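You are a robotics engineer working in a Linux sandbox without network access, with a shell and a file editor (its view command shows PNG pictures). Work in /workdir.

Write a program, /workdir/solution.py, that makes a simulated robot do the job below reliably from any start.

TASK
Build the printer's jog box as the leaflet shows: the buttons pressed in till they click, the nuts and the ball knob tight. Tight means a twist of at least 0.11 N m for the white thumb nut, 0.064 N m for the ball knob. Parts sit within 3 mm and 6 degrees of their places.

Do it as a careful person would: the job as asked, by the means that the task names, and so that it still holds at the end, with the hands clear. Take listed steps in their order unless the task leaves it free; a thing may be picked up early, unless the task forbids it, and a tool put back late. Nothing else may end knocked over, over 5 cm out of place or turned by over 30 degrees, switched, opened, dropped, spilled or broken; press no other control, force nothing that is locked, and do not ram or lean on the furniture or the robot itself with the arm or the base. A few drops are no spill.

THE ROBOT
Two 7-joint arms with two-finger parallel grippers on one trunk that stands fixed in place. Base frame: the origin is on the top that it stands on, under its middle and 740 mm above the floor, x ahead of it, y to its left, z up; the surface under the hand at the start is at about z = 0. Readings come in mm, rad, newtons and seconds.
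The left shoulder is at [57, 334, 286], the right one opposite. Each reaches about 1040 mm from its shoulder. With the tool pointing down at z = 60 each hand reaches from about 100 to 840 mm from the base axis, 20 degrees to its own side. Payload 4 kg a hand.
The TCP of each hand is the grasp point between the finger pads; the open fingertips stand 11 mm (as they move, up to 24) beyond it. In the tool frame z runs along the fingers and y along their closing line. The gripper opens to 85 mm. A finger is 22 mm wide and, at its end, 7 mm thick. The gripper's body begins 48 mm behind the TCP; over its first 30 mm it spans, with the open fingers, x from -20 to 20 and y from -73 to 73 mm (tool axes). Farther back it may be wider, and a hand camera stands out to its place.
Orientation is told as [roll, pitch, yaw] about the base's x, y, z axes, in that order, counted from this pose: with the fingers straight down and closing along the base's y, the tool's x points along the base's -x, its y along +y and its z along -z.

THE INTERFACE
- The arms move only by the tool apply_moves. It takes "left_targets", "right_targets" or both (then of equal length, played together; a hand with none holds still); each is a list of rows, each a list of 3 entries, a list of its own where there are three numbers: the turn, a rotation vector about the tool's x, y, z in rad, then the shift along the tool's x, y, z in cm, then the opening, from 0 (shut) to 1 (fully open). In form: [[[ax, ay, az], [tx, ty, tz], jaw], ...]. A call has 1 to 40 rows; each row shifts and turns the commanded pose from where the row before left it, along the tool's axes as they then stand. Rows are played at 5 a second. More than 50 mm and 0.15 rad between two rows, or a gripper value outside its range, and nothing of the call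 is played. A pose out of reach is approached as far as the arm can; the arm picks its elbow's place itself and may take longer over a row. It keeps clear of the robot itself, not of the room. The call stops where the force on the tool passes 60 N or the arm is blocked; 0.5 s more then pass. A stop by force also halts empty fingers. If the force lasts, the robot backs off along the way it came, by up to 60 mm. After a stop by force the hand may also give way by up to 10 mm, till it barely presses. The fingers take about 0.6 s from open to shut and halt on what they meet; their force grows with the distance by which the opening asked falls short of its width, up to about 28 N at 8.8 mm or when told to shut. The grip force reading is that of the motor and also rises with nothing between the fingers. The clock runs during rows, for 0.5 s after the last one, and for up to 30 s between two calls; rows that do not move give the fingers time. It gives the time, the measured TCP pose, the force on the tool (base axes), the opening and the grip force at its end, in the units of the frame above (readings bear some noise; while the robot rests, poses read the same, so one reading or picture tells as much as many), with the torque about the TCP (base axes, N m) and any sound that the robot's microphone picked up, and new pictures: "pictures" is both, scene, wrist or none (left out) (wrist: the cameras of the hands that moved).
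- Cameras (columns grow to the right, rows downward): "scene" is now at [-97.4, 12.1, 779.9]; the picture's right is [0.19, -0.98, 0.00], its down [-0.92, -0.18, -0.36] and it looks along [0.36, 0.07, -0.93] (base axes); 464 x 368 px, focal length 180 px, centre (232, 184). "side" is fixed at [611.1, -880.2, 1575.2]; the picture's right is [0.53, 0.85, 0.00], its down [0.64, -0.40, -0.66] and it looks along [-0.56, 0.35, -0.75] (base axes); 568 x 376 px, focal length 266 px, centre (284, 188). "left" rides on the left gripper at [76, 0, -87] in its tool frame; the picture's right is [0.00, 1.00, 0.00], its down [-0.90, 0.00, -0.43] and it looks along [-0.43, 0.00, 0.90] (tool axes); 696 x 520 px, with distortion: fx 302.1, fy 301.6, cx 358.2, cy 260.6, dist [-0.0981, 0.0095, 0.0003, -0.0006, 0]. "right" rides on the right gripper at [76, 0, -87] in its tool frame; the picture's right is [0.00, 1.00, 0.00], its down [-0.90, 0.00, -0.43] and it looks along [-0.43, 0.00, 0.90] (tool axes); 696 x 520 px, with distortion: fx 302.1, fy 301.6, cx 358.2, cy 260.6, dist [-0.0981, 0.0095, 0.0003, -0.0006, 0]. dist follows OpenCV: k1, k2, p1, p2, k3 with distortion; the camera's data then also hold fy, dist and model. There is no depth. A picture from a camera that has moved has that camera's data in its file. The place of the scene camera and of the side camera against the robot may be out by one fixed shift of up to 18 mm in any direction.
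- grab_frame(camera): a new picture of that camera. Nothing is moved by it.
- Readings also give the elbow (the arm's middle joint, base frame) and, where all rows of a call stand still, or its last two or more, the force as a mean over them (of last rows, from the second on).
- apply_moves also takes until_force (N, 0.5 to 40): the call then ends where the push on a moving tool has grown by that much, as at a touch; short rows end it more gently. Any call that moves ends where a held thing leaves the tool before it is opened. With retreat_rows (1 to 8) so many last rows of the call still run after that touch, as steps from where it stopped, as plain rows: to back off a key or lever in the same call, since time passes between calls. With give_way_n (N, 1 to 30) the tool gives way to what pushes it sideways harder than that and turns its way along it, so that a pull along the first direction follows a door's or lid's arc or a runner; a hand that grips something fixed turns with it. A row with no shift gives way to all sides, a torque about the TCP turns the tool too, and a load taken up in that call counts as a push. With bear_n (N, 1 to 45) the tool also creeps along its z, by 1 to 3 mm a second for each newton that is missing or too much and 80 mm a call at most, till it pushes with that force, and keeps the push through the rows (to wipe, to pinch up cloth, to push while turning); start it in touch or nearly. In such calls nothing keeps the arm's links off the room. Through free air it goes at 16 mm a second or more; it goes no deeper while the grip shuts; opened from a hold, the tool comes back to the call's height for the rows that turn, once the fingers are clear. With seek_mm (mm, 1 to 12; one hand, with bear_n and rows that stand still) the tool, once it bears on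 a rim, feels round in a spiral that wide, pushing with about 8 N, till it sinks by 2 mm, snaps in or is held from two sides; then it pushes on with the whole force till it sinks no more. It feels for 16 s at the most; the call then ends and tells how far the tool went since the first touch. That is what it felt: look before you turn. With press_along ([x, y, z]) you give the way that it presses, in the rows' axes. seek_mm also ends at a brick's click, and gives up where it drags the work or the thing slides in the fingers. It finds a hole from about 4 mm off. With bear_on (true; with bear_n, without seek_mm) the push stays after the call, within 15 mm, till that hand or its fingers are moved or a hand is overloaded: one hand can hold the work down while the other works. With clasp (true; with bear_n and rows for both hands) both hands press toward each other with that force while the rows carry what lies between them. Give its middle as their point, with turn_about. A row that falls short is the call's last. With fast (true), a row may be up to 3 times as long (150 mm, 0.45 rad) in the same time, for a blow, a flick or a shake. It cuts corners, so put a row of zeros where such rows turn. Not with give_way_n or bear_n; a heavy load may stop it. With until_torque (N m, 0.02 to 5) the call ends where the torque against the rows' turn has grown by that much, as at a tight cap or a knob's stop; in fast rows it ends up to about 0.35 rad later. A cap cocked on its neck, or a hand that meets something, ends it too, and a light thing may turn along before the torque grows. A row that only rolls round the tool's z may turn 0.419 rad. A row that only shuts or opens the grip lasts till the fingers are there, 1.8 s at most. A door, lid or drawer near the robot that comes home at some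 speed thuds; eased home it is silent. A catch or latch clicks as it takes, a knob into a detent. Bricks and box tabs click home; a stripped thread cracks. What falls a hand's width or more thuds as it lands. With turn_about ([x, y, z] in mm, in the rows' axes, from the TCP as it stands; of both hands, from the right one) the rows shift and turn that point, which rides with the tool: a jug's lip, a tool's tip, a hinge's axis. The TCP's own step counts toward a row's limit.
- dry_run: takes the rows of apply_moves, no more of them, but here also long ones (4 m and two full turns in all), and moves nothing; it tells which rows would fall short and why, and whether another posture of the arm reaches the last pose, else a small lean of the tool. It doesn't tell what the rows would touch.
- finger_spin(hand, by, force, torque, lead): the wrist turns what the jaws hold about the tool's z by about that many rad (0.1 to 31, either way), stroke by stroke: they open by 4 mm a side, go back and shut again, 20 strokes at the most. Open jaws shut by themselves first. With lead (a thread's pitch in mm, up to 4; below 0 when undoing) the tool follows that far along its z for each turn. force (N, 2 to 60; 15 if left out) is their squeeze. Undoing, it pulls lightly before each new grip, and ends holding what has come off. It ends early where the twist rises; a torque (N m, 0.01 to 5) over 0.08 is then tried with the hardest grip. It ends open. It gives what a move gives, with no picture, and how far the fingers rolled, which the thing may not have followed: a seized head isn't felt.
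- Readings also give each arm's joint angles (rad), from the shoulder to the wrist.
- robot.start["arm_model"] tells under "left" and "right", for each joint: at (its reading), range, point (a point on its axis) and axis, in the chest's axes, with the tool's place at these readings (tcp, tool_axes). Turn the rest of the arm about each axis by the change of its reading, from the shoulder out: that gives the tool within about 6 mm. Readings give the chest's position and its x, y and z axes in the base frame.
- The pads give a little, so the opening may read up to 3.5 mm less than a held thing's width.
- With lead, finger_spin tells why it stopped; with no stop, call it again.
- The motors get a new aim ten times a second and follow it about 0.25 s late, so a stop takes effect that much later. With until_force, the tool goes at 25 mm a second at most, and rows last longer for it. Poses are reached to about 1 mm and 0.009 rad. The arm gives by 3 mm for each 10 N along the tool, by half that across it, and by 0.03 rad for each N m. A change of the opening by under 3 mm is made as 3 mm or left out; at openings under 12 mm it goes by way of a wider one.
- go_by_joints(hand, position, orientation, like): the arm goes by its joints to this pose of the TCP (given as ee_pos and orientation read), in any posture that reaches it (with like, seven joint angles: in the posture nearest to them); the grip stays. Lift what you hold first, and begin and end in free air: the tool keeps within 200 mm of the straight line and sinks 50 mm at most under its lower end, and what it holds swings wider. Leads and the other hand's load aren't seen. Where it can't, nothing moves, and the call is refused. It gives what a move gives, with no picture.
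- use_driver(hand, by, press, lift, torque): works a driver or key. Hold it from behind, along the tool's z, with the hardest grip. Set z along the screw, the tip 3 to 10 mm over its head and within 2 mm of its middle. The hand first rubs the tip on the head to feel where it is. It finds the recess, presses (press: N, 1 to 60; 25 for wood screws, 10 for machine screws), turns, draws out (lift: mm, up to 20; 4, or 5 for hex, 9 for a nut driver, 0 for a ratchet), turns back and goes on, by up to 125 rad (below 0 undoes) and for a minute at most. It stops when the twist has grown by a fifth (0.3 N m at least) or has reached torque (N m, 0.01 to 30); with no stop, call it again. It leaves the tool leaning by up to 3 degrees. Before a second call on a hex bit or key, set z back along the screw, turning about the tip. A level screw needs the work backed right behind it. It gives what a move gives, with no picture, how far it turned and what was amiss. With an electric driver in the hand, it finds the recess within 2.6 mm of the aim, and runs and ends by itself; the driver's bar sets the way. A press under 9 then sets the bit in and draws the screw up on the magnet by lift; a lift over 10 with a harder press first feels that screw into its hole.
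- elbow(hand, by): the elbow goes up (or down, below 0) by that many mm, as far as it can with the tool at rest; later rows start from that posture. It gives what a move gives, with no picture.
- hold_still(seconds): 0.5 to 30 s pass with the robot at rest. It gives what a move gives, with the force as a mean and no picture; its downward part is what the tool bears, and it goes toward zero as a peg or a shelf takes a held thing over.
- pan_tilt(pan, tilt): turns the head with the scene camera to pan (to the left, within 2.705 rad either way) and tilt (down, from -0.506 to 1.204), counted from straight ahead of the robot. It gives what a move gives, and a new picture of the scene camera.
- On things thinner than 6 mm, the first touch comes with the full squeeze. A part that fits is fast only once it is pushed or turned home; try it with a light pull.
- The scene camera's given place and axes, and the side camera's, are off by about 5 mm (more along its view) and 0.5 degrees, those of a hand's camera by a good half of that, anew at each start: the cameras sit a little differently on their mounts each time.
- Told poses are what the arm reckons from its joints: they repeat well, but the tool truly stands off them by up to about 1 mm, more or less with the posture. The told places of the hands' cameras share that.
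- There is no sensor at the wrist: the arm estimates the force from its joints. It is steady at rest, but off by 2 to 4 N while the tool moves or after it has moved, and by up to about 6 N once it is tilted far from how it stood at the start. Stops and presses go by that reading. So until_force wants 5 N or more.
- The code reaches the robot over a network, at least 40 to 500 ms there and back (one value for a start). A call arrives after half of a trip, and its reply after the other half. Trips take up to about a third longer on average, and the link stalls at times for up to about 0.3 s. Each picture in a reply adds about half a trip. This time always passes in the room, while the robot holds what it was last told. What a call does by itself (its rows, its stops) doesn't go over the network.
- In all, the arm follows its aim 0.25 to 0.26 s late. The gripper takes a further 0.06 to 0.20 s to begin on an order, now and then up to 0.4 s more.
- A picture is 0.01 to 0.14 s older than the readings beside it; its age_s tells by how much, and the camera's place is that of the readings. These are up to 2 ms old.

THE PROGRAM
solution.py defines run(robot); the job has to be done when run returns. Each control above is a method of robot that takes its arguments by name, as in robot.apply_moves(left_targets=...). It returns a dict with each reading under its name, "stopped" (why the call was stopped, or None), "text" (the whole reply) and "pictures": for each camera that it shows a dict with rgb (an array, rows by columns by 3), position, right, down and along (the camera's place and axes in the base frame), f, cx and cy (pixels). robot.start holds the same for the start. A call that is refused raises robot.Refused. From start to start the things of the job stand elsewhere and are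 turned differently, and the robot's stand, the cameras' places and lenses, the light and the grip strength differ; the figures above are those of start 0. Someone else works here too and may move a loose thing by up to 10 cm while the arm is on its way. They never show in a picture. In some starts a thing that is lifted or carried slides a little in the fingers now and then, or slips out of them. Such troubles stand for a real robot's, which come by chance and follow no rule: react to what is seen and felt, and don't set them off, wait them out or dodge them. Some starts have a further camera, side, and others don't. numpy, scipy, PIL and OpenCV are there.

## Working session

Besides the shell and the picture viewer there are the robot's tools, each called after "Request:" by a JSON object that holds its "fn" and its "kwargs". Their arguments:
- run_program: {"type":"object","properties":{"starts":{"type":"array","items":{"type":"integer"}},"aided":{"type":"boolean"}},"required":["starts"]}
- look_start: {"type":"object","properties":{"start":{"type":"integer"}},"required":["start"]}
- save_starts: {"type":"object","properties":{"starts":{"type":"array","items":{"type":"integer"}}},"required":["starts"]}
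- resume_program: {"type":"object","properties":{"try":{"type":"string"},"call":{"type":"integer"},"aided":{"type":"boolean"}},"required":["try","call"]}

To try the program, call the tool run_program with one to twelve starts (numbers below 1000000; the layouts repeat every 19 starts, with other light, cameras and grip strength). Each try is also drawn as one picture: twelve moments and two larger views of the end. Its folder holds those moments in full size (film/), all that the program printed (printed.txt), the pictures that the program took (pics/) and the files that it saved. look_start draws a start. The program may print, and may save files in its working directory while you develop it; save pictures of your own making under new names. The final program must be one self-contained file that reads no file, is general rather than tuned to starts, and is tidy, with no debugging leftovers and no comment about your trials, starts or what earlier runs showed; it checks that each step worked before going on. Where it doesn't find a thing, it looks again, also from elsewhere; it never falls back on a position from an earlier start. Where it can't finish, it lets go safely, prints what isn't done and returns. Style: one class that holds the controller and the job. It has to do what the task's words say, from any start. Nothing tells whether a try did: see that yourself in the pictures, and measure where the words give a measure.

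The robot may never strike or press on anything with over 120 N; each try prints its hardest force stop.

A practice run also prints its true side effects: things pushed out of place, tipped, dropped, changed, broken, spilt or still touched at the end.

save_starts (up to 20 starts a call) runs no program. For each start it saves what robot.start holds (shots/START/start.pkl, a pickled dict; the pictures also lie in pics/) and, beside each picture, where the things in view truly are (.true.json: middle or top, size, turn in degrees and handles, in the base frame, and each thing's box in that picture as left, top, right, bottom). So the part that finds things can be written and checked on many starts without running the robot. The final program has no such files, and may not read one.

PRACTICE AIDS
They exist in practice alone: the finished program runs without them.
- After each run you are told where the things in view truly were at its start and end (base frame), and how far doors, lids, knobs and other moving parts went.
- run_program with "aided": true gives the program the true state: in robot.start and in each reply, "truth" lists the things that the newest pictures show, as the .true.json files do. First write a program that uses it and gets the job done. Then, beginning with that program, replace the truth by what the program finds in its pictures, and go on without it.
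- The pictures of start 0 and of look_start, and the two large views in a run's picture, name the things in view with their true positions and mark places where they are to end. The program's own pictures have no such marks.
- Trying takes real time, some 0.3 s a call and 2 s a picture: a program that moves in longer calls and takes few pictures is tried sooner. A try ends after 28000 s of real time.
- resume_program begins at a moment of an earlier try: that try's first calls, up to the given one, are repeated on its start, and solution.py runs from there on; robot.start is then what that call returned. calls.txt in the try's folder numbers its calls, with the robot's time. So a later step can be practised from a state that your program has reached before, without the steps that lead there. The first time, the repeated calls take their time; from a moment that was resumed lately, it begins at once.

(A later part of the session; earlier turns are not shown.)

View /tmp/p.png

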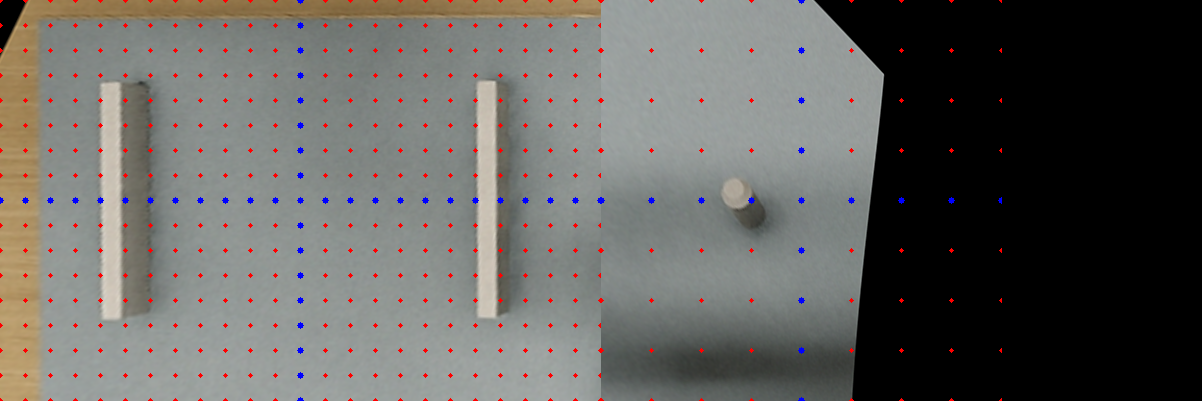

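```bash
cd /workdir; ls; ls src dev runs
```

```text
dev
pics
runs
shots
solution.py
src
start0
dev:
base.py
c1.py
c2.py
c3.py
c4.py
d1.py
d2.py
d3.py
d4.py
e1.py
e2.py
e3.py
e4.py
e5.py
e6.py
f1.py
m1.py
m2.py
m3.py
m4.py
mont.py
v0.py
vis.py

runs:
002_start0
003_start0
004_start0
005_start0
006_start0
007_start1
007_start2
007_start3
007_start4
007_start5
007_start6
007_start7
007_start8

src:
a_geometry.py
b_parts.py
c_fitting.py
d_finding.py
```

```bash
cd /workdir; cat src/a_geometry.py src/b_parts.py
```

```text
"""Builds the printer's jog box with two arms and their hand cameras.

Lengths are in mm and angles in rad. A pose is a 4 x 4 matrix in the base frame.
"""
import itertools
from types import SimpleNamespace as Record

import cv2
import numpy as np
from scipy.spatial.transform import Rotation

X, Y, Z = np.eye(3)
GOLDEN = (np.sqrt(5) - 1) / 2


# ---------------------------------------------------------------- poses

def frame(position=(0, 0, 0), axes=np.eye(3)):
    pose = np.eye(4)
    pose[:3, :3], pose[:3, 3] = axes, position
    return pose


def turn(vector):
    return Rotation.from_rotvec(vector).as_matrix()


def turn_between(before, after):
    """Rotation vector, in base axes, from one set of axes to another."""
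    return Rotation.from_matrix(after[:3, :3] @ before[:3, :3].T).as_rotvec()


def carry(pose, points):
    return np.asarray(points, float) @ pose[:3, :3].T + pose[:3, 3]


def nudge(pose, shift=(0, 0, 0), spin=(0, 0, 0)):
    """The pose shifted, and turned about its own origin, in base axes."""
    return frame(pose[:3, 3] + shift, turn(spin) @ pose[:3, :3])


def invert(pose):
    return frame(-pose[:3, :3].T @ pose[:3, 3], pose[:3, :3].T)


def norm(vectors):
    return np.linalg.norm(vectors, axis=-1)


def unit(vectors):
    return vectors / np.maximum(norm(vectors), 1e-9)[..., None]


def wrap(angle, period=2 * np.pi):
    return (angle + period / 2) % period - period / 2


def heading(vector):
    return np.arctan2(vector[1], vector[0])


def angle_between(a, b):
    return np.arccos(np.clip(unit(a) @ unit(b), -1, 1))


def swing(a, b):
    """Shortest rotation vector that takes direction a to direction b."""
    axis = np.cross(a, b)
    return unit(axis if norm(axis) > 1e-9 else np.cross(a, [0.6, 0.8, 0.1])) * angle_between(a, b)


# ---------------------------------------------------------------- shapes

def loft(rings, paint, at=(0, 0, 0), drawn=True):
    """A convex solid through stacked, anticlockwise rings of points."""
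    rings = np.asarray(rings, float) + at
    ahead = np.roll(rings, -1, axis=1)
    sides = unit(np.cross(ahead[1:] - rings[:-1], rings[1:] - ahead[:-1]))
    cap = np.broadcast_to(Z, rings[:1].shape)
    faces = np.concatenate([-cap, sides, cap])
    edges = [np.concatenate([a.reshape(-1, 3), b.reshape(-1, 3)]) for a, b in (
        (rings, rings[:-1]), (ahead, rings[1:]),
        (faces[:-1], sides), (faces[1:], np.roll(sides, 1, axis=1)))]
    normals = np.concatenate([[-Z, Z], sides.reshape(-1, 3)])
    anchors = np.concatenate([[rings[0, 0], rings[-1, 0]], rings[:-1].reshape(-1, 3)])
    middles = np.broadcast_to(rings.mean(1, keepdims=True), rings.shape)
    skin, skin_ahead = (np.concatenate([middles[:1], r, middles[-1:]]) for r in (rings, ahead))
    quads = np.stack([skin[:-1], skin_ahead[:-1], skin[1:], skin_ahead[1:], faces], 2).reshape(-1, 5, 3)
    return Record(edges=np.stack(edges, 1)[:len(edges[0]) * drawn], paint=paint,
                  planes=np.c_[normals, -(normals * anchors).sum(1)], corners=rings.reshape(-1, 3),
                  triangles=np.concatenate([quads[:, [0, 1, 2, 4]], quads[:, [3, 1, 2, 4]]]))


def circle(radius, z, count=32):
    angles = np.arange(count) * 2 * np.pi / count
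    return np.c_[radius * np.cos(angles), radius * np.sin(angles), np.full(count, z)]


def oblong(half_x, half_y, z, radius=0.0):
    if not radius:
        return np.array([[half_x, half_y, z], [-half_x, half_y, z], [-half_x, -half_y, z], [half_x, -half_y, z]])
    angles = (np.arange(4)[:, None] + np.linspace(0, 1, 4)) * np.pi / 2
    arcs = radius * np.stack([np.cos(angles), np.sin(angles), 0 * angles], -1)
    return (oblong(half_x - radius, half_y - radius, z)[:, None] + arcs).reshape(-1, 3)


def lathe(profile, paint, at=(0, 0, 0), count=32):
    return loft([circle(radius, z, count) for radius, z in profile], paint, at)


def block(half_x, half_y, low, high, paint, at=(0, 0, 0), drawn=True):
    return loft([oblong(half_x, half_y, low), oblong(half_x, half_y, high)], paint, at, drawn)


def pillow(half_x, half_y, low, high, radius, paint, at=(0, 0, 0)):
    """A block with all its edges rounded."""
    steps = [(radius * (1 - np.sin(a)), radius * (1 - np.cos(a))) for a in np.linspace(0.2, np.pi / 2, 4)]
    levels = [(d, low + h) for d, h in steps] + [(d, high - h) for d, h in steps[::-1]]
    return loft([oblong(half_x - d, half_y - d, z, radius - d) for d, z in levels], paint, at)


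def mark(ring, at=(0, 0, 0), facing=Z):
    """A closed line on a flat face."""
    ring = ring + at
    normal = np.broadcast_to(facing, ring.shape)
    return np.stack([ring, np.roll(ring, -1, axis=0), normal, normal], 1)


def directions(count):
    """Unit vectors spread evenly over the sphere."""
    z, around = np.linspace(1, -1, count), np.arange(count) * GOLDEN * 2 * np.pi
    return np.c_[np.sqrt(1 - z * z) * np.cos(around), np.sqrt(1 - z * z) * np.sin(around), z]


SIGHTS = directions(80)


def surface(solids, count):
    """Spots spread evenly over the solids, with the area that each shows from every direction."""
    triangles = np.concatenate([solid.triangles for solid in solids])
    paints = np.concatenate([[solid.paint] * len(solid.triangles) for solid in solids])
    corner, one, other, normal = triangles.transpose(1, 0, 2)
    area = norm(np.cross(one - corner, other - corner)) / 2
    share = (np.arange(count) + 0.5) * area.sum() / count
    which = np.searchsorted(np.cumsum(area), share)
    out = np.sqrt((np.cumsum(area)[which] - share) / area[which])[:, None]
    across = (np.arange(count) * GOLDEN % 1)[:, None]
    spots = corner[which] * (1 - out) + out * (one[which] * across + other[which] * (1 - across))
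    normal, shown = normal[which], []
    for way in SIGHTS:
        enter, leave = ray_depths(solids, spots + 0.2 * normal, np.broadcast_to(way, spots.shape))
        shown.append(~((enter < leave) & (leave > 0)).any(0))
    used = (np.array(shown) & (SIGHTS @ normal.T > 0)).any(0)
    return Record(spots=spots[used], normals=normal[used], paints=paints[which][used],
                  shown=np.array(shown)[:, used] * area.sum() / count)


def shape(solids, marks=(), spots=600):
    """Edges are stored as rows of: start, end, and the normals of the two faces that meet there."""
    edges = np.concatenate([solid.edges for solid in solids] + list(marks))
    bend = (edges[:, 2] * edges[:, 3]).sum(1)
    painted = np.arange(len(edges)) >= len(edges) - sum(map(len, marks))
    corners = np.concatenate([solid.corners for solid in solids])
    middle = (corners.min(0) + corners.max(0)) / 2
    return Record(solids=solids, edges=edges, sharp=(bend < 0.75) | painted, corners=corners,
                  middle=middle, radius=norm(corners - middle).max(), skin=surface(solids, spots))


def ray_depths(solids, starts, ways, inset=0.0):
    """For each solid and ray, where the ray enters and leaves it; it misses if it leaves first."""
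    enter, leave = [], []
    for solid in solids:
        height = starts @ solid.planes[:, :3].T + solid.planes[:, 3] + inset
        slope = ways @ solid.planes[:, :3].T
        cross = -height / np.where(abs(slope) < 1e-9, 1e-9, slope)
        enter.append(np.where(slope < -1e-9, cross, -np.inf).max(1))
        leave.append(np.where(slope >= -1e-9, cross, np.inf).min(1))
    return np.array(enter), np.array(leave)


# ---------------------------------------------------------------- the kit
# Each thing's origin is the middle of its underside. The case and the panel are long along y.

BOARD_TOP = 8.0
CASE_FLOOR, RIB_TOP, CASE_RIM, PANEL_TOP, STUD_TOP = 4.0, 12.0, 46.0, 51.0, 57.0
BAYS = {'radio': (-64, 24, 13), 'battery': (-8, 23, 17), 'joystick': (60, 21, 21)}
STUDS = [(51, -96), (-51, 96)]
HOLES = [('white button', -34, 0), ('green button', -34, -41), ('yellow button', -34, -82),
         ('black button', 14, -41), ('black button', 14, -82), ('stop button', 14, 2)]


def case_solids():
    solids = [block(64, 109, 0, CASE_FLOOR - 0.1, 'white', drawn=False)]
    for side in (-1, 1):
        solids += [block(1.5, 103, CASE_FLOOR, CASE_RIM, 'white', (side * 63.5, 0, 0)),
                   block(58, 1.5, CASE_FLOOR, CASE_RIM, 'white', (0, side * 108.5, 0))]
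        for y, half_x, half_y in BAYS.values():
            solids.append(block(half_x + 3.7, 1.5, CASE_FLOOR, RIB_TOP, 'white', (0, y + side * (half_y + 2.2), 0)))
            solids += [block(1.5, (half_y - 8.3) / 2, CASE_FLOOR, RIB_TOP, 'white',
                             (side * (half_x + 2.2), y + end * (half_y + 9.7) / 2, 0)) for end in (-1, 1)]
    solids += [lathe([(8, CASE_FLOOR), (8, CASE_RIM)], 'white', (x, y, 0), 20) for x, y in STUDS]
    return solids + stud_solids()


def stud_solids():
    return [lathe([(3, CASE_RIM), (3, STUD_TOP - 1), (2, STUD_TOP)], 'metal', (x, y, 0), 12) for x, y in STUDS]


def panel_shape():
    holes = [(x, y, 12.3) for _, x, y in HOLES] + [(x, y, 3.3) for x, y in STUDS] + [(0, BAYS['joystick'][0], 10)]
    return shape([block(65, 110, 0, 5, 'blue'), block(7.2, 29, 5, 25, 'blue', (57, 0, 0))],
                 [mark(circle(radius, 5), (x, y, 0)) for x, y, radius in holes])


def joystick_shape():
    tabs = [block(2 + 5 * abs(y), 2 + 5 * abs(x), 28, 29, 'cyan', (18.5 * x, 18.5 * y, 0))
            for x, y in ((1, 0), (-1, 0), (0, 1), (0, -1))]
    return shape([block(21, 21, 0, 28, 'black'), lathe([(16, 28), (16, 34)], 'black'),
                  lathe([(4.5, 34), (4.5, 72)], 'metal', count=16),
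                  lathe([(3, 72), (3, 78)], 'metal', count=16)] + tabs)


def battery_shape():
    return shape([pillow(23, 8.5, 0, 17, 5, 'teal', (0, side * 8.5, 0)) for side in (-1, 1)]
                 + [block(7, 17.05, -0.05, 17.05, 'white', drawn=False)])


def radio_shape():
    return shape([block(24, 13, 0, 9, 'black'), block(24.03, 13.03, 8, 9.05, 'red', drawn=False),
                  block(10, 8.75, 9, 13, 'metal')]
                 + [lathe([(2.9, 9), (2.9, 14.5)], 'blue', (side * 17, 0, 0), 12) for side in (-1, 1)])


def nut_shape():
    return shape([lathe([(11.7, 0), (11.7, 14)], 'white'),
                  loft([circle(6, 13), circle(6, 14.05)], 'brass', drawn=False)],
                 [mark(circle(6, 14.05)), mark(circle(3.3, 14.05))])


def ball_shape():
    return shape([lathe([(16.8 * np.cos(a), 14.5 + 16.8 * np.sin(a)) for a in np.linspace(-1.04, 1.45, 16)], 'orange')])


def collar_shape():
    return shape([lathe([(16, 0), (16, 8), (8, 12)], 'black')], [mark(circle(5, 12))])


def button_shape(paint):
    return shape([lathe([(11.6, 0), (11.6, 18.5)], paint), lathe([(14, 18.5), (14, 23.3)], paint),
                  lathe([(10, 23.3), (10, 27), (5, 28.5)], paint)])


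def stop_shape():
    return shape([lathe([(11.6, 0), (11.6, 29)], 'black'), lathe([(14, 18.5), (14, 23.3)], 'yellow'),
                  lathe([(15.4, 29), (15.4, 37.5), (8, 40.5)], 'red')])


def board_shape():
    return shape([block(145, 370, 0, BOARD_TOP, 'board')], spots=1500)


def leaflet_shape():
    """The easel: a sheet that leans back from its foot, which is the origin."""
    rings = [oblong(half, 210, z) + (185 - half) * X for half, z in ((92.5, 0), (0.5, 265))]
    return shape([loft(rings, 'print')], spots=1500)


def kit_shapes():
    shapes = {'board': board_shape(), 'leaflet': leaflet_shape(),
              'case': shape(case_solids(), spots=1200), 'panel': panel_shape(), 'joystick': joystick_shape(),
              'battery': battery_shape(), 'radio': radio_shape(), 'nut': nut_shape(), 'ball': ball_shape(),
              'collar': collar_shape(), 'stop button': stop_shape()}
    shapes.update({paint + ' button': button_shape(paint) for paint in ('white', 'green', 'yellow', 'black')})
    return shapes


# ---------------------------------------------------------------- the hand

OPEN = 85.0
CAMERA = frame((76, 0, -87), np.c_[Y, unit(np.array([-0.9, 0, -0.436])), unit(np.array([-0.436, 0, 0.9]))])


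def fingertip(width):
    """How far the fingertips stand beyond the TCP at an opening."""
    return np.interp(width, [12, 25, 40, 55, 70, 85], [24.3, 24, 22.4, 20, 15.9, 10.8])


def finger_solids(width):
    tip, gap = fingertip(width), width / 2
    sections = [(19.5, 6, 64 + width / 16, -80), (19.5, gap + 1, gap + 32, tip - 58), (15, gap + 1, gap + 30, tip - 46),
                (11, gap, gap + 14, tip - 36), (11, gap, gap + 7, tip)]
    solids = [block(37, 43, -140, -64, 'black')]
    for side in (-1, 1):
        rings = [oblong(half, (outer - inner) / 2, z) + side * (outer + inner) / 2 * Y
                 for half, inner, outer, z in sections]
        solids += [loft(pair, 'black') for pair in zip(rings, rings[1:])]
    return solids
```

```bash
cd /workdir; cat src/c_fitting.py src/d_finding.py
```

```text
# ---------------------------------------------------------------- pictures

# Chroma (two numbers), its spread along and across that hue, log brightness and its spread.
PAINTS = {
    'board': (-0.023, -0.031, 0.006, 0.004, 0.0, 0.24), 'wood': (0.051, 0.105, 0.016, 0.007, -0.08, 0.25),
    'mat': (-0.142, -0.033, 0.018, 0.010, -0.37, 0.2), 'white': (0.001, 0.002, 0.010, 0.005, 0.08, 0.3),
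    'black': (-0.003, -0.004, 0.025, 0.016, -0.85, 0.28), 'dark': (0.01, 0.01, 0.08, 0.06, -1.2, 0.22),
    'blue': (-0.082, -0.206, 0.06, 0.014, -0.15, 0.25),
    'teal': (-0.16, -0.09, 0.05, 0.016, -0.2, 0.35), 'green': (-0.2, 0.032, 0.07, 0.016, -0.4, 0.35),
    'yellow': (0.042, 0.25, 0.08, 0.013, -0.25, 0.35), 'orange': (0.2, 0.27, 0.07, 0.03, -0.33, 0.25),
    'red': (0.3, 0.16, 0.11, 0.022, -0.38, 0.3)}
GROUNDS = ('board', 'wood', 'mat', 'blue')
LOOKS_LIKE = {'metal': ('white', 'black'), 'brass': ('wood', 'yellow'), 'cyan': ('teal',), 'print': ('white', 'blue')}
TONES = np.array([[0.3, 0.5, 0.2], [1, -1, 0], [0.5, 0.5, -1]], np.float32)


def paint_odds(colours):
    """Likelihood of each paint for white-balanced colours."""
    red, green, blue = np.moveaxis(colours.astype(np.float32), -1, 0)
    total = red + green + blue + 60
    first, second, light = (red - green) / total, ((red + green) / 2 - blue) / total, np.log(total / 450)
    grain, odds = (1.5 / total) ** 2, []
    for a, b, along, across, mean, spread in PAINTS.values():
        cos, sin = (float(value) for value in unit(np.array([a, b])))
        along, across = along ** 2 + grain, across ** 2 + grain
        miss = (((first - a) * cos + (second - b) * sin) ** 2 / along
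                + ((second - b) * cos - (first - a) * sin) ** 2 / across)
        bright = np.exp(-0.5 * np.minimum(((light - mean) / spread) ** 2, 25))
        odds.append((1 + miss / 5) ** -3.5 * bright / (np.sqrt(along * across) * spread))
    return np.array(odds)


def white_balance(views):
    """Channel gains under which a camera's pictures show the known paints best."""
    colours = np.concatenate([cv2.blur(view.rgb, (3, 3))[::9, ::9][view.clear[::9, ::9] > 0] for view in views])
    colours = colours[::max(1, len(colours) // 2500)]
    gains = np.full(3, 150 / np.percentile(colours.mean(1), 75))
    for step in (0.02, 0.004):
        steps = np.exp(np.arange(-9, 10) * step)
        trials = [gains * [a, 1, b] / np.cbrt(a * b) for a in steps for b in steps]
        gains = max(trials, key=lambda trial: np.log(paint_odds(colours * trial).sum(0) + 30).sum())
    return gains.astype(np.float32)


def make_view(picture, hand, tool, width):
    axes = np.c_[picture['right'], picture['down'], picture['along']]
    told = frame(picture['position'], Rotation.from_matrix(axes).as_matrix())
    rgb = np.asarray(picture['rgb'], np.uint8)
    view = Record(hand=hand, tool=tool, width=width, told=told, pose=told, blockers=[], shares=None,
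                  focal=np.array([picture['f'], picture.get('fy', picture['f'])]),
                  centre=np.array([picture['cx'], picture['cy']]), dist=np.array(picture.get('dist', np.zeros(5))),
                  rgb=rgb, clear=np.zeros(rgb.shape[:2], np.float32))
    view.clear[4:-4, 4:-4] = 1
    hide(view, finger_solids(width), tool, 10)
    return view


def adjust(view, mount, gains):
    """Applies what is known of the camera's mount and colour cast."""
    view.pose = view.told @ frame(mount[:3], turn(mount[3:]))
    colours = cv2.GaussianBlur(view.rgb * gains, (0, 0), 0.7)
    view.tones = colours @ TONES.T
    odds = paint_odds(colours)
    view.shares = dict(zip(PAINTS, (255 * odds / (odds.sum(0) + 1)).astype(np.uint8)))
    view.shares['black'] += view.shares.pop('dark')
    view.clear[4:-4, 4:-4] = 1
    hide(view, finger_solids(view.width), view.tool, 2)


def changed(view, **fields):
    return Record(**{**vars(view), **fields})


def hide(view, solids, pose, margin):
    """Takes what these solids cover out of the part of the picture that is used."""
    for solid in solids:
        corners = carry(pose, solid.corners)
        corners = corners[(corners - view.pose[:3, 3]) @ view.pose[:3, 2] > 0]
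        if len(corners) > 2:
            outline = cv2.convexHull(np.round(project(view, corners)).astype(np.int32))
            cv2.fillConvexPoly(view.clear, outline, 0)
            cv2.polylines(view.clear, [outline], True, 0, 2 * margin)


def project(view, points):
    local = (points - view.pose[:3, 3]) @ view.pose[:3, :3]
    depth = np.maximum(local[..., 2], np.hypot(local[..., 0], local[..., 1]) / 2.2 + 1e-6)
    x, y = local[..., 0] / depth, local[..., 1] / depth
    k1, k2, p1, p2, k3 = view.dist
    r = x * x + y * y
    radial = 1 + r * (k1 + r * (k2 + r * k3))
    bent = np.stack([x * radial + 2 * p1 * x * y + p2 * (r + 2 * x * x),
                     y * radial + p1 * (r + 2 * y * y) + 2 * p2 * x * y], -1)
    return bent * view.focal + view.centre


def sample(image, pixels):
    """Values of an image at any array of pixel places; 0 outside it."""
    flat = pixels.reshape(-1, 2).astype(np.float32)
    grid = np.concatenate([flat, np.zeros((256 - len(flat) % 256, 2), np.float32)]).reshape(-1, 256, 2)
    values = cv2.remap(image, grid, None, cv2.INTER_LINEAR)
    return values.reshape(-1, *image.shape[2:])[:len(flat)].reshape(pixels.shape[:-1] + image.shape[2:])


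# ---------------------------------------------------------------- fitting shapes to edges

def edge_points(body, which, part):
    start, end = body.edges[which, 0], body.edges[which, 1]
    return start + (end - start) * part[:, None]


def blocked(body, pose, points, eye):
    """Which points a body hides from the eye."""
    points, eye = carry(invert(pose), points), carry(invert(pose), eye)
    ways = unit(eye - points)
    near = norm(np.cross(body.middle - points, ways)) < body.radius
    enter, leave = ray_depths(body.solids, points[near], ways[near], inset=0.1)
    near[near] = ((enter < leave) & (leave > 1.5)).any(0)
    return near


def contour(body, pose, view, most=260):
    """Points on the edges of a body that show in a view, with their outward normals in the picture."""
    eye = carry(invert(pose), view.pose[:3, 3])
    start, end, one, other = body.edges.transpose(1, 0, 2)
    sight = eye - start
    front = (one * sight).sum(1) > 0, (other * sight).sum(1) > 0
    shown = (front[0] != front[1]) | (body.sharp & front[0])
    length = shown * norm(np.cross(end - start, unit(sight))) / norm(sight) * view.focal[0]
    total = np.cumsum(length)
    stops = np.arange(0.7, total[-1], max(1.5, total[-1] / most))
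    which = np.searchsorted(total, stops)
    part = 1 - (total[which] - stops) / length[which]
    local = edge_points(body, which, part)
    sight = unit(eye - local)
    outward = unit(np.cross((end - start)[which], sight))
    outward *= np.where((outward * (one + other)[which]).sum(1) < 0, -1, 1)[:, None]
    enter, leave = ray_depths(body.solids, local, sight, inset=0.1)
    seen = ~((enter < leave) & (leave > 0)).any(0)
    enter, leave = ray_depths(body.solids, local + 0.5 * outward, sight)
    outer = ~(enter < leave).any(0)
    points = carry(pose, local)
    pixels = project(view, points)
    tangent = unit(project(view, carry(pose, local + 0.1 * unit(end - start)[which])) - pixels)
    normal = tangent[:, ::-1] * [1, -1]
    aside = project(view, carry(pose, local + outward)) - pixels
    normal *= np.where((normal * aside).sum(1) < 0, -1, 1)[:, None]
    seen &= sample(view.clear, pixels) > 0.99
    for blocker, blocker_pose in view.blockers:
        if blocker is not body:
            seen &= ~blocked(blocker, blocker_pose, points, view.pose[:3, 3])
    return Record(points=local[seen], pixels=pixels[seen], normal=normal[seen], outer=outer[seen])


def nearest_edges(view, line, reach):
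    """Offset to the likeliest edge along each normal, and a weight for it."""
    steps = np.arange(-reach - 1.5, reach + 1.6, 0.5)
    places = line.pixels[:, None] + steps[:, None] * line.normal[:, None]
    tangent = line.normal[:, None, ::-1] * [1, -1]
    colour = sum(sample(view.tones, places + side * tangent) for side in (-1.2, 0, 1.2)) / 3
    strength = norm(colour[:, 2:] - colour[:, :-2]) / (colour[..., 0].mean(1, keepdims=True) + 40)
    left, middle, right, steps = strength[:, :-2], strength[:, 1:-1], strength[:, 2:], steps[2:-2]
    merit = (middle >= left) * (middle > right) * np.minimum(middle, 0.08 + 0.2 * middle)
    merit *= np.exp(-0.5 * (steps / (0.6 * reach)) ** 2) * (sample(view.clear, places[:, 2:-2]) > 0.5)
    best = np.arange(len(merit)), merit.argmax(1)
    left, middle, right = left[best], middle[best], right[best]
    offset = steps[best[1]] + 0.25 * (right - left) / np.maximum(2 * middle - left - right, 1e-6)
    weight = (merit[best] > 0) * middle ** 2 / (middle ** 2 + 0.04 ** 2)
    return np.where(weight > 0, offset, 0), weight


def fit(scene, spread, reaches, start=None, most=260):
    """Finds the numbers for which the edges of scene(numbers) lie on those in the pictures.

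    scene gives a list of (body, pose, view); spread is how far each number may be from zero.
    """
    spread = np.asarray(spread, float)
    numbers = np.zeros(len(spread)) if start is None else np.array(start, float)
    for reach in reaches:
        items = scene(numbers)
        lines = [contour(*item, most) for item in items]
        found = [nearest_edges(item[2], line, reach) for item, line in zip(items, lines)]
        offset, weight = (np.concatenate(column) for column in zip(*found))
        weight *= np.concatenate([np.where(line.outer, 1.0, 0.6) for line in lines])
        slopes = []
        for step in np.diag(spread * 1e-3):
            moved = [project(view, carry(pose, line.points)) - line.pixels
                     for (_, pose, view), line in zip(scene(numbers + step), lines)]
            slopes.append(np.concatenate([(m * line.normal).sum(1) for m, line in zip(moved, lines)]) * 1e3)
        slopes, change = np.array(slopes).T, np.zeros(len(spread))
        for _ in range(5):
            trust = 0.5 * weight / (1 + ((offset - slopes @ change) / (0.3 * reach)) ** 2) ** 2
            change = np.linalg.solve(slopes.T * trust @ slopes + np.eye(len(spread)),
                                     slopes.T @ (trust * offset) - numbers / spread)
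        numbers += change * spread
    return numbers


def edge_support(body, pose, views):
    """Share of a body's edges that the pictures bear out."""
    hits, count = 0.0, 20.0
    for view in views:
        line = contour(body, pose, view)
        offset, weight = nearest_edges(view, line, 2)
        worth = np.where(line.outer, 1.0, 0.5)
        hits, count = hits + (worth * weight * np.exp(-0.5 * (offset / 0.8) ** 2)).sum(), count + worth.sum()
    return hits / count


# ---------------------------------------------------------------- finding shapes by their paints

def evidence(body, view):
    """For each paint of a body, how far each pixel speaks for it (1) or against it (-1)."""
    paints, index = np.unique(body.skin.paints, return_inverse=True)
    layers = []
    for paint in paints:
        worth = {name: -0.15 for name in view.shares}
        worth.update({name: 0.3 for name in paints if name in worth})
        worth.update({name: -0.3 if paint == 'metal' else -1 for name in GROUNDS})
        worth.update({name: 1 for name in LOOKS_LIKE.get(paint, [paint])})
        layers.append(sum(view.shares[name] * np.float32(value / 255) for name, value in worth.items()))
    glint = view.shares['white'] * np.float32(('white' not in paints) / 255)
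    return Record(view=view, layers=np.array(layers + [glint]) * view.clear, index=index)


def overlap(body, poses, proof):
    """For each pose: the area in pixels on which the picture agrees with the body, and the area in view."""
    skin, view = body.skin, proof.view
    axes, origins = poses[:, :3, :3], poses[:, :3, 3]
    sight = view.pose[:3, 3] - origins - axes @ body.middle
    eyes = unit(np.einsum('hji,hj->hi', axes, sight))
    area = np.maximum(eyes @ skin.normals.T, 0) * skin.shown[(eyes @ SIGHTS.T).argmax(1)]
    area *= (view.focal[0] / norm(sight))[:, None] ** 2
    pixels = project(view, skin.spots @ axes.transpose(0, 2, 1) + origins[:, None])
    columns, rows = np.moveaxis(np.clip(pixels + 0.5, 0, np.array(view.clear.shape[::-1]) - 1).astype(int), -1, 0)
    mirrors = unit(unit(sight) + Z)
    shiny = np.einsum('hji,hj->hi', axes, mirrors) @ skin.normals.T > 0.9
    agreement = proof.layers[proof.index, rows, columns] + 0.8 * shiny * proof.layers[-1, rows, columns]
    return (area * agreement).sum(1), (area * view.clear[rows, columns]).sum(1)


def climb(body, poses, views, spread, rounds=7, batch=160):
    """Moves poses at random toward a better overlap, dropping the worse ones; gives the rest, best first."""
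    proofs, chance = [evidence(body, view) for view in views], np.random.default_rng(0)
    scales = [norm(view.pose[:3, 3] - carry(poses[0], body.middle)) / view.focal[0] for view in views]

    def merit(trials):
        return sum(overlap(body, trials, proof)[0] * scale for proof, scale in zip(proofs, scales))

    poses = np.array(poses)
    merits = merit(poses)
    for number in range(rounds):
        best = np.argsort(-merits)[:max(6, batch >> (number + 1))]
        poses, merits, tries = poses[best], merits[best], batch // len(best)
        steps = chance.normal(size=(len(best) * tries, 6)) * spread * 0.72 ** number
        steps *= chance.random(steps.shape) < 0.7
        trials = np.repeat(poses, tries, axis=0)
        middles = trials[:, :3, 3] + trials[:, :3, :3] @ body.middle
        trials[:, :3, :3] = turn(steps[:, 3:]) @ trials[:, :3, :3]
        trials[:, :3, 3] = middles + steps[:, :3] - trials[:, :3, :3] @ body.middle
        found = merit(trials).reshape(len(best), tries)
        better = found.max(1) > merits
        poses[better] = trials.reshape(len(best), tries, 4, 4)[np.arange(len(best)), found.argmax(1)][better]
        merits = np.maximum(merits, found.max(1))
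    return poses[np.argsort(-merits)]


def agreement(body, pose, views):
    """Agreeing area in square mm, as a mean over the views, and its share of the body's area."""
    areas = np.array([np.concatenate(overlap(body, pose[None], evidence(body, view)))
                      * (norm(view.pose[:3, 3] - carry(pose, body.middle)) / view.focal[0]) ** 2 for view in views])
    return areas[:, 0].mean(), areas[:, 0].sum() / (areas[:, 1].sum() + 50)


def blobs(views, paint, radius, height):
    """Places at a height where the views show a patch of a paint with about this radius, best first."""
    step = 3.0
    grid = np.stack(np.meshgrid(np.arange(0, 680, step), np.arange(-640, 640, step), [height], indexing='ij'), -1)[:, :, 0]
    total, count = 0, 0.3
    for view in views:
        pixels = project(view, grid)
        seen = sample(view.clear, pixels)
        share = sample(view.shares[paint], pixels) * seen / 255
        inner, outer, inner_seen, outer_seen = (cv2.GaussianBlur(image, (0, 0), size * radius / step)
                                                for image in (share, seen) for size in (0.55, 1.7))
        weight = np.maximum(2 * inner_seen - 1, 0) * unit(view.pose[:3, 3] - grid)[..., 2] ** 2
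        total = total + weight * (inner / (inner_seen + 1e-3) - 1.5 * outer / (outer_seen + 1e-3))
        count = count + weight
    response = (total / count).astype(np.float32)
    peaks = (response >= cv2.dilate(response, np.ones((9, 9)))) & (response > 0.04)
    return grid[peaks][np.argsort(-response[peaks])], -np.sort(-response[peaks])
```

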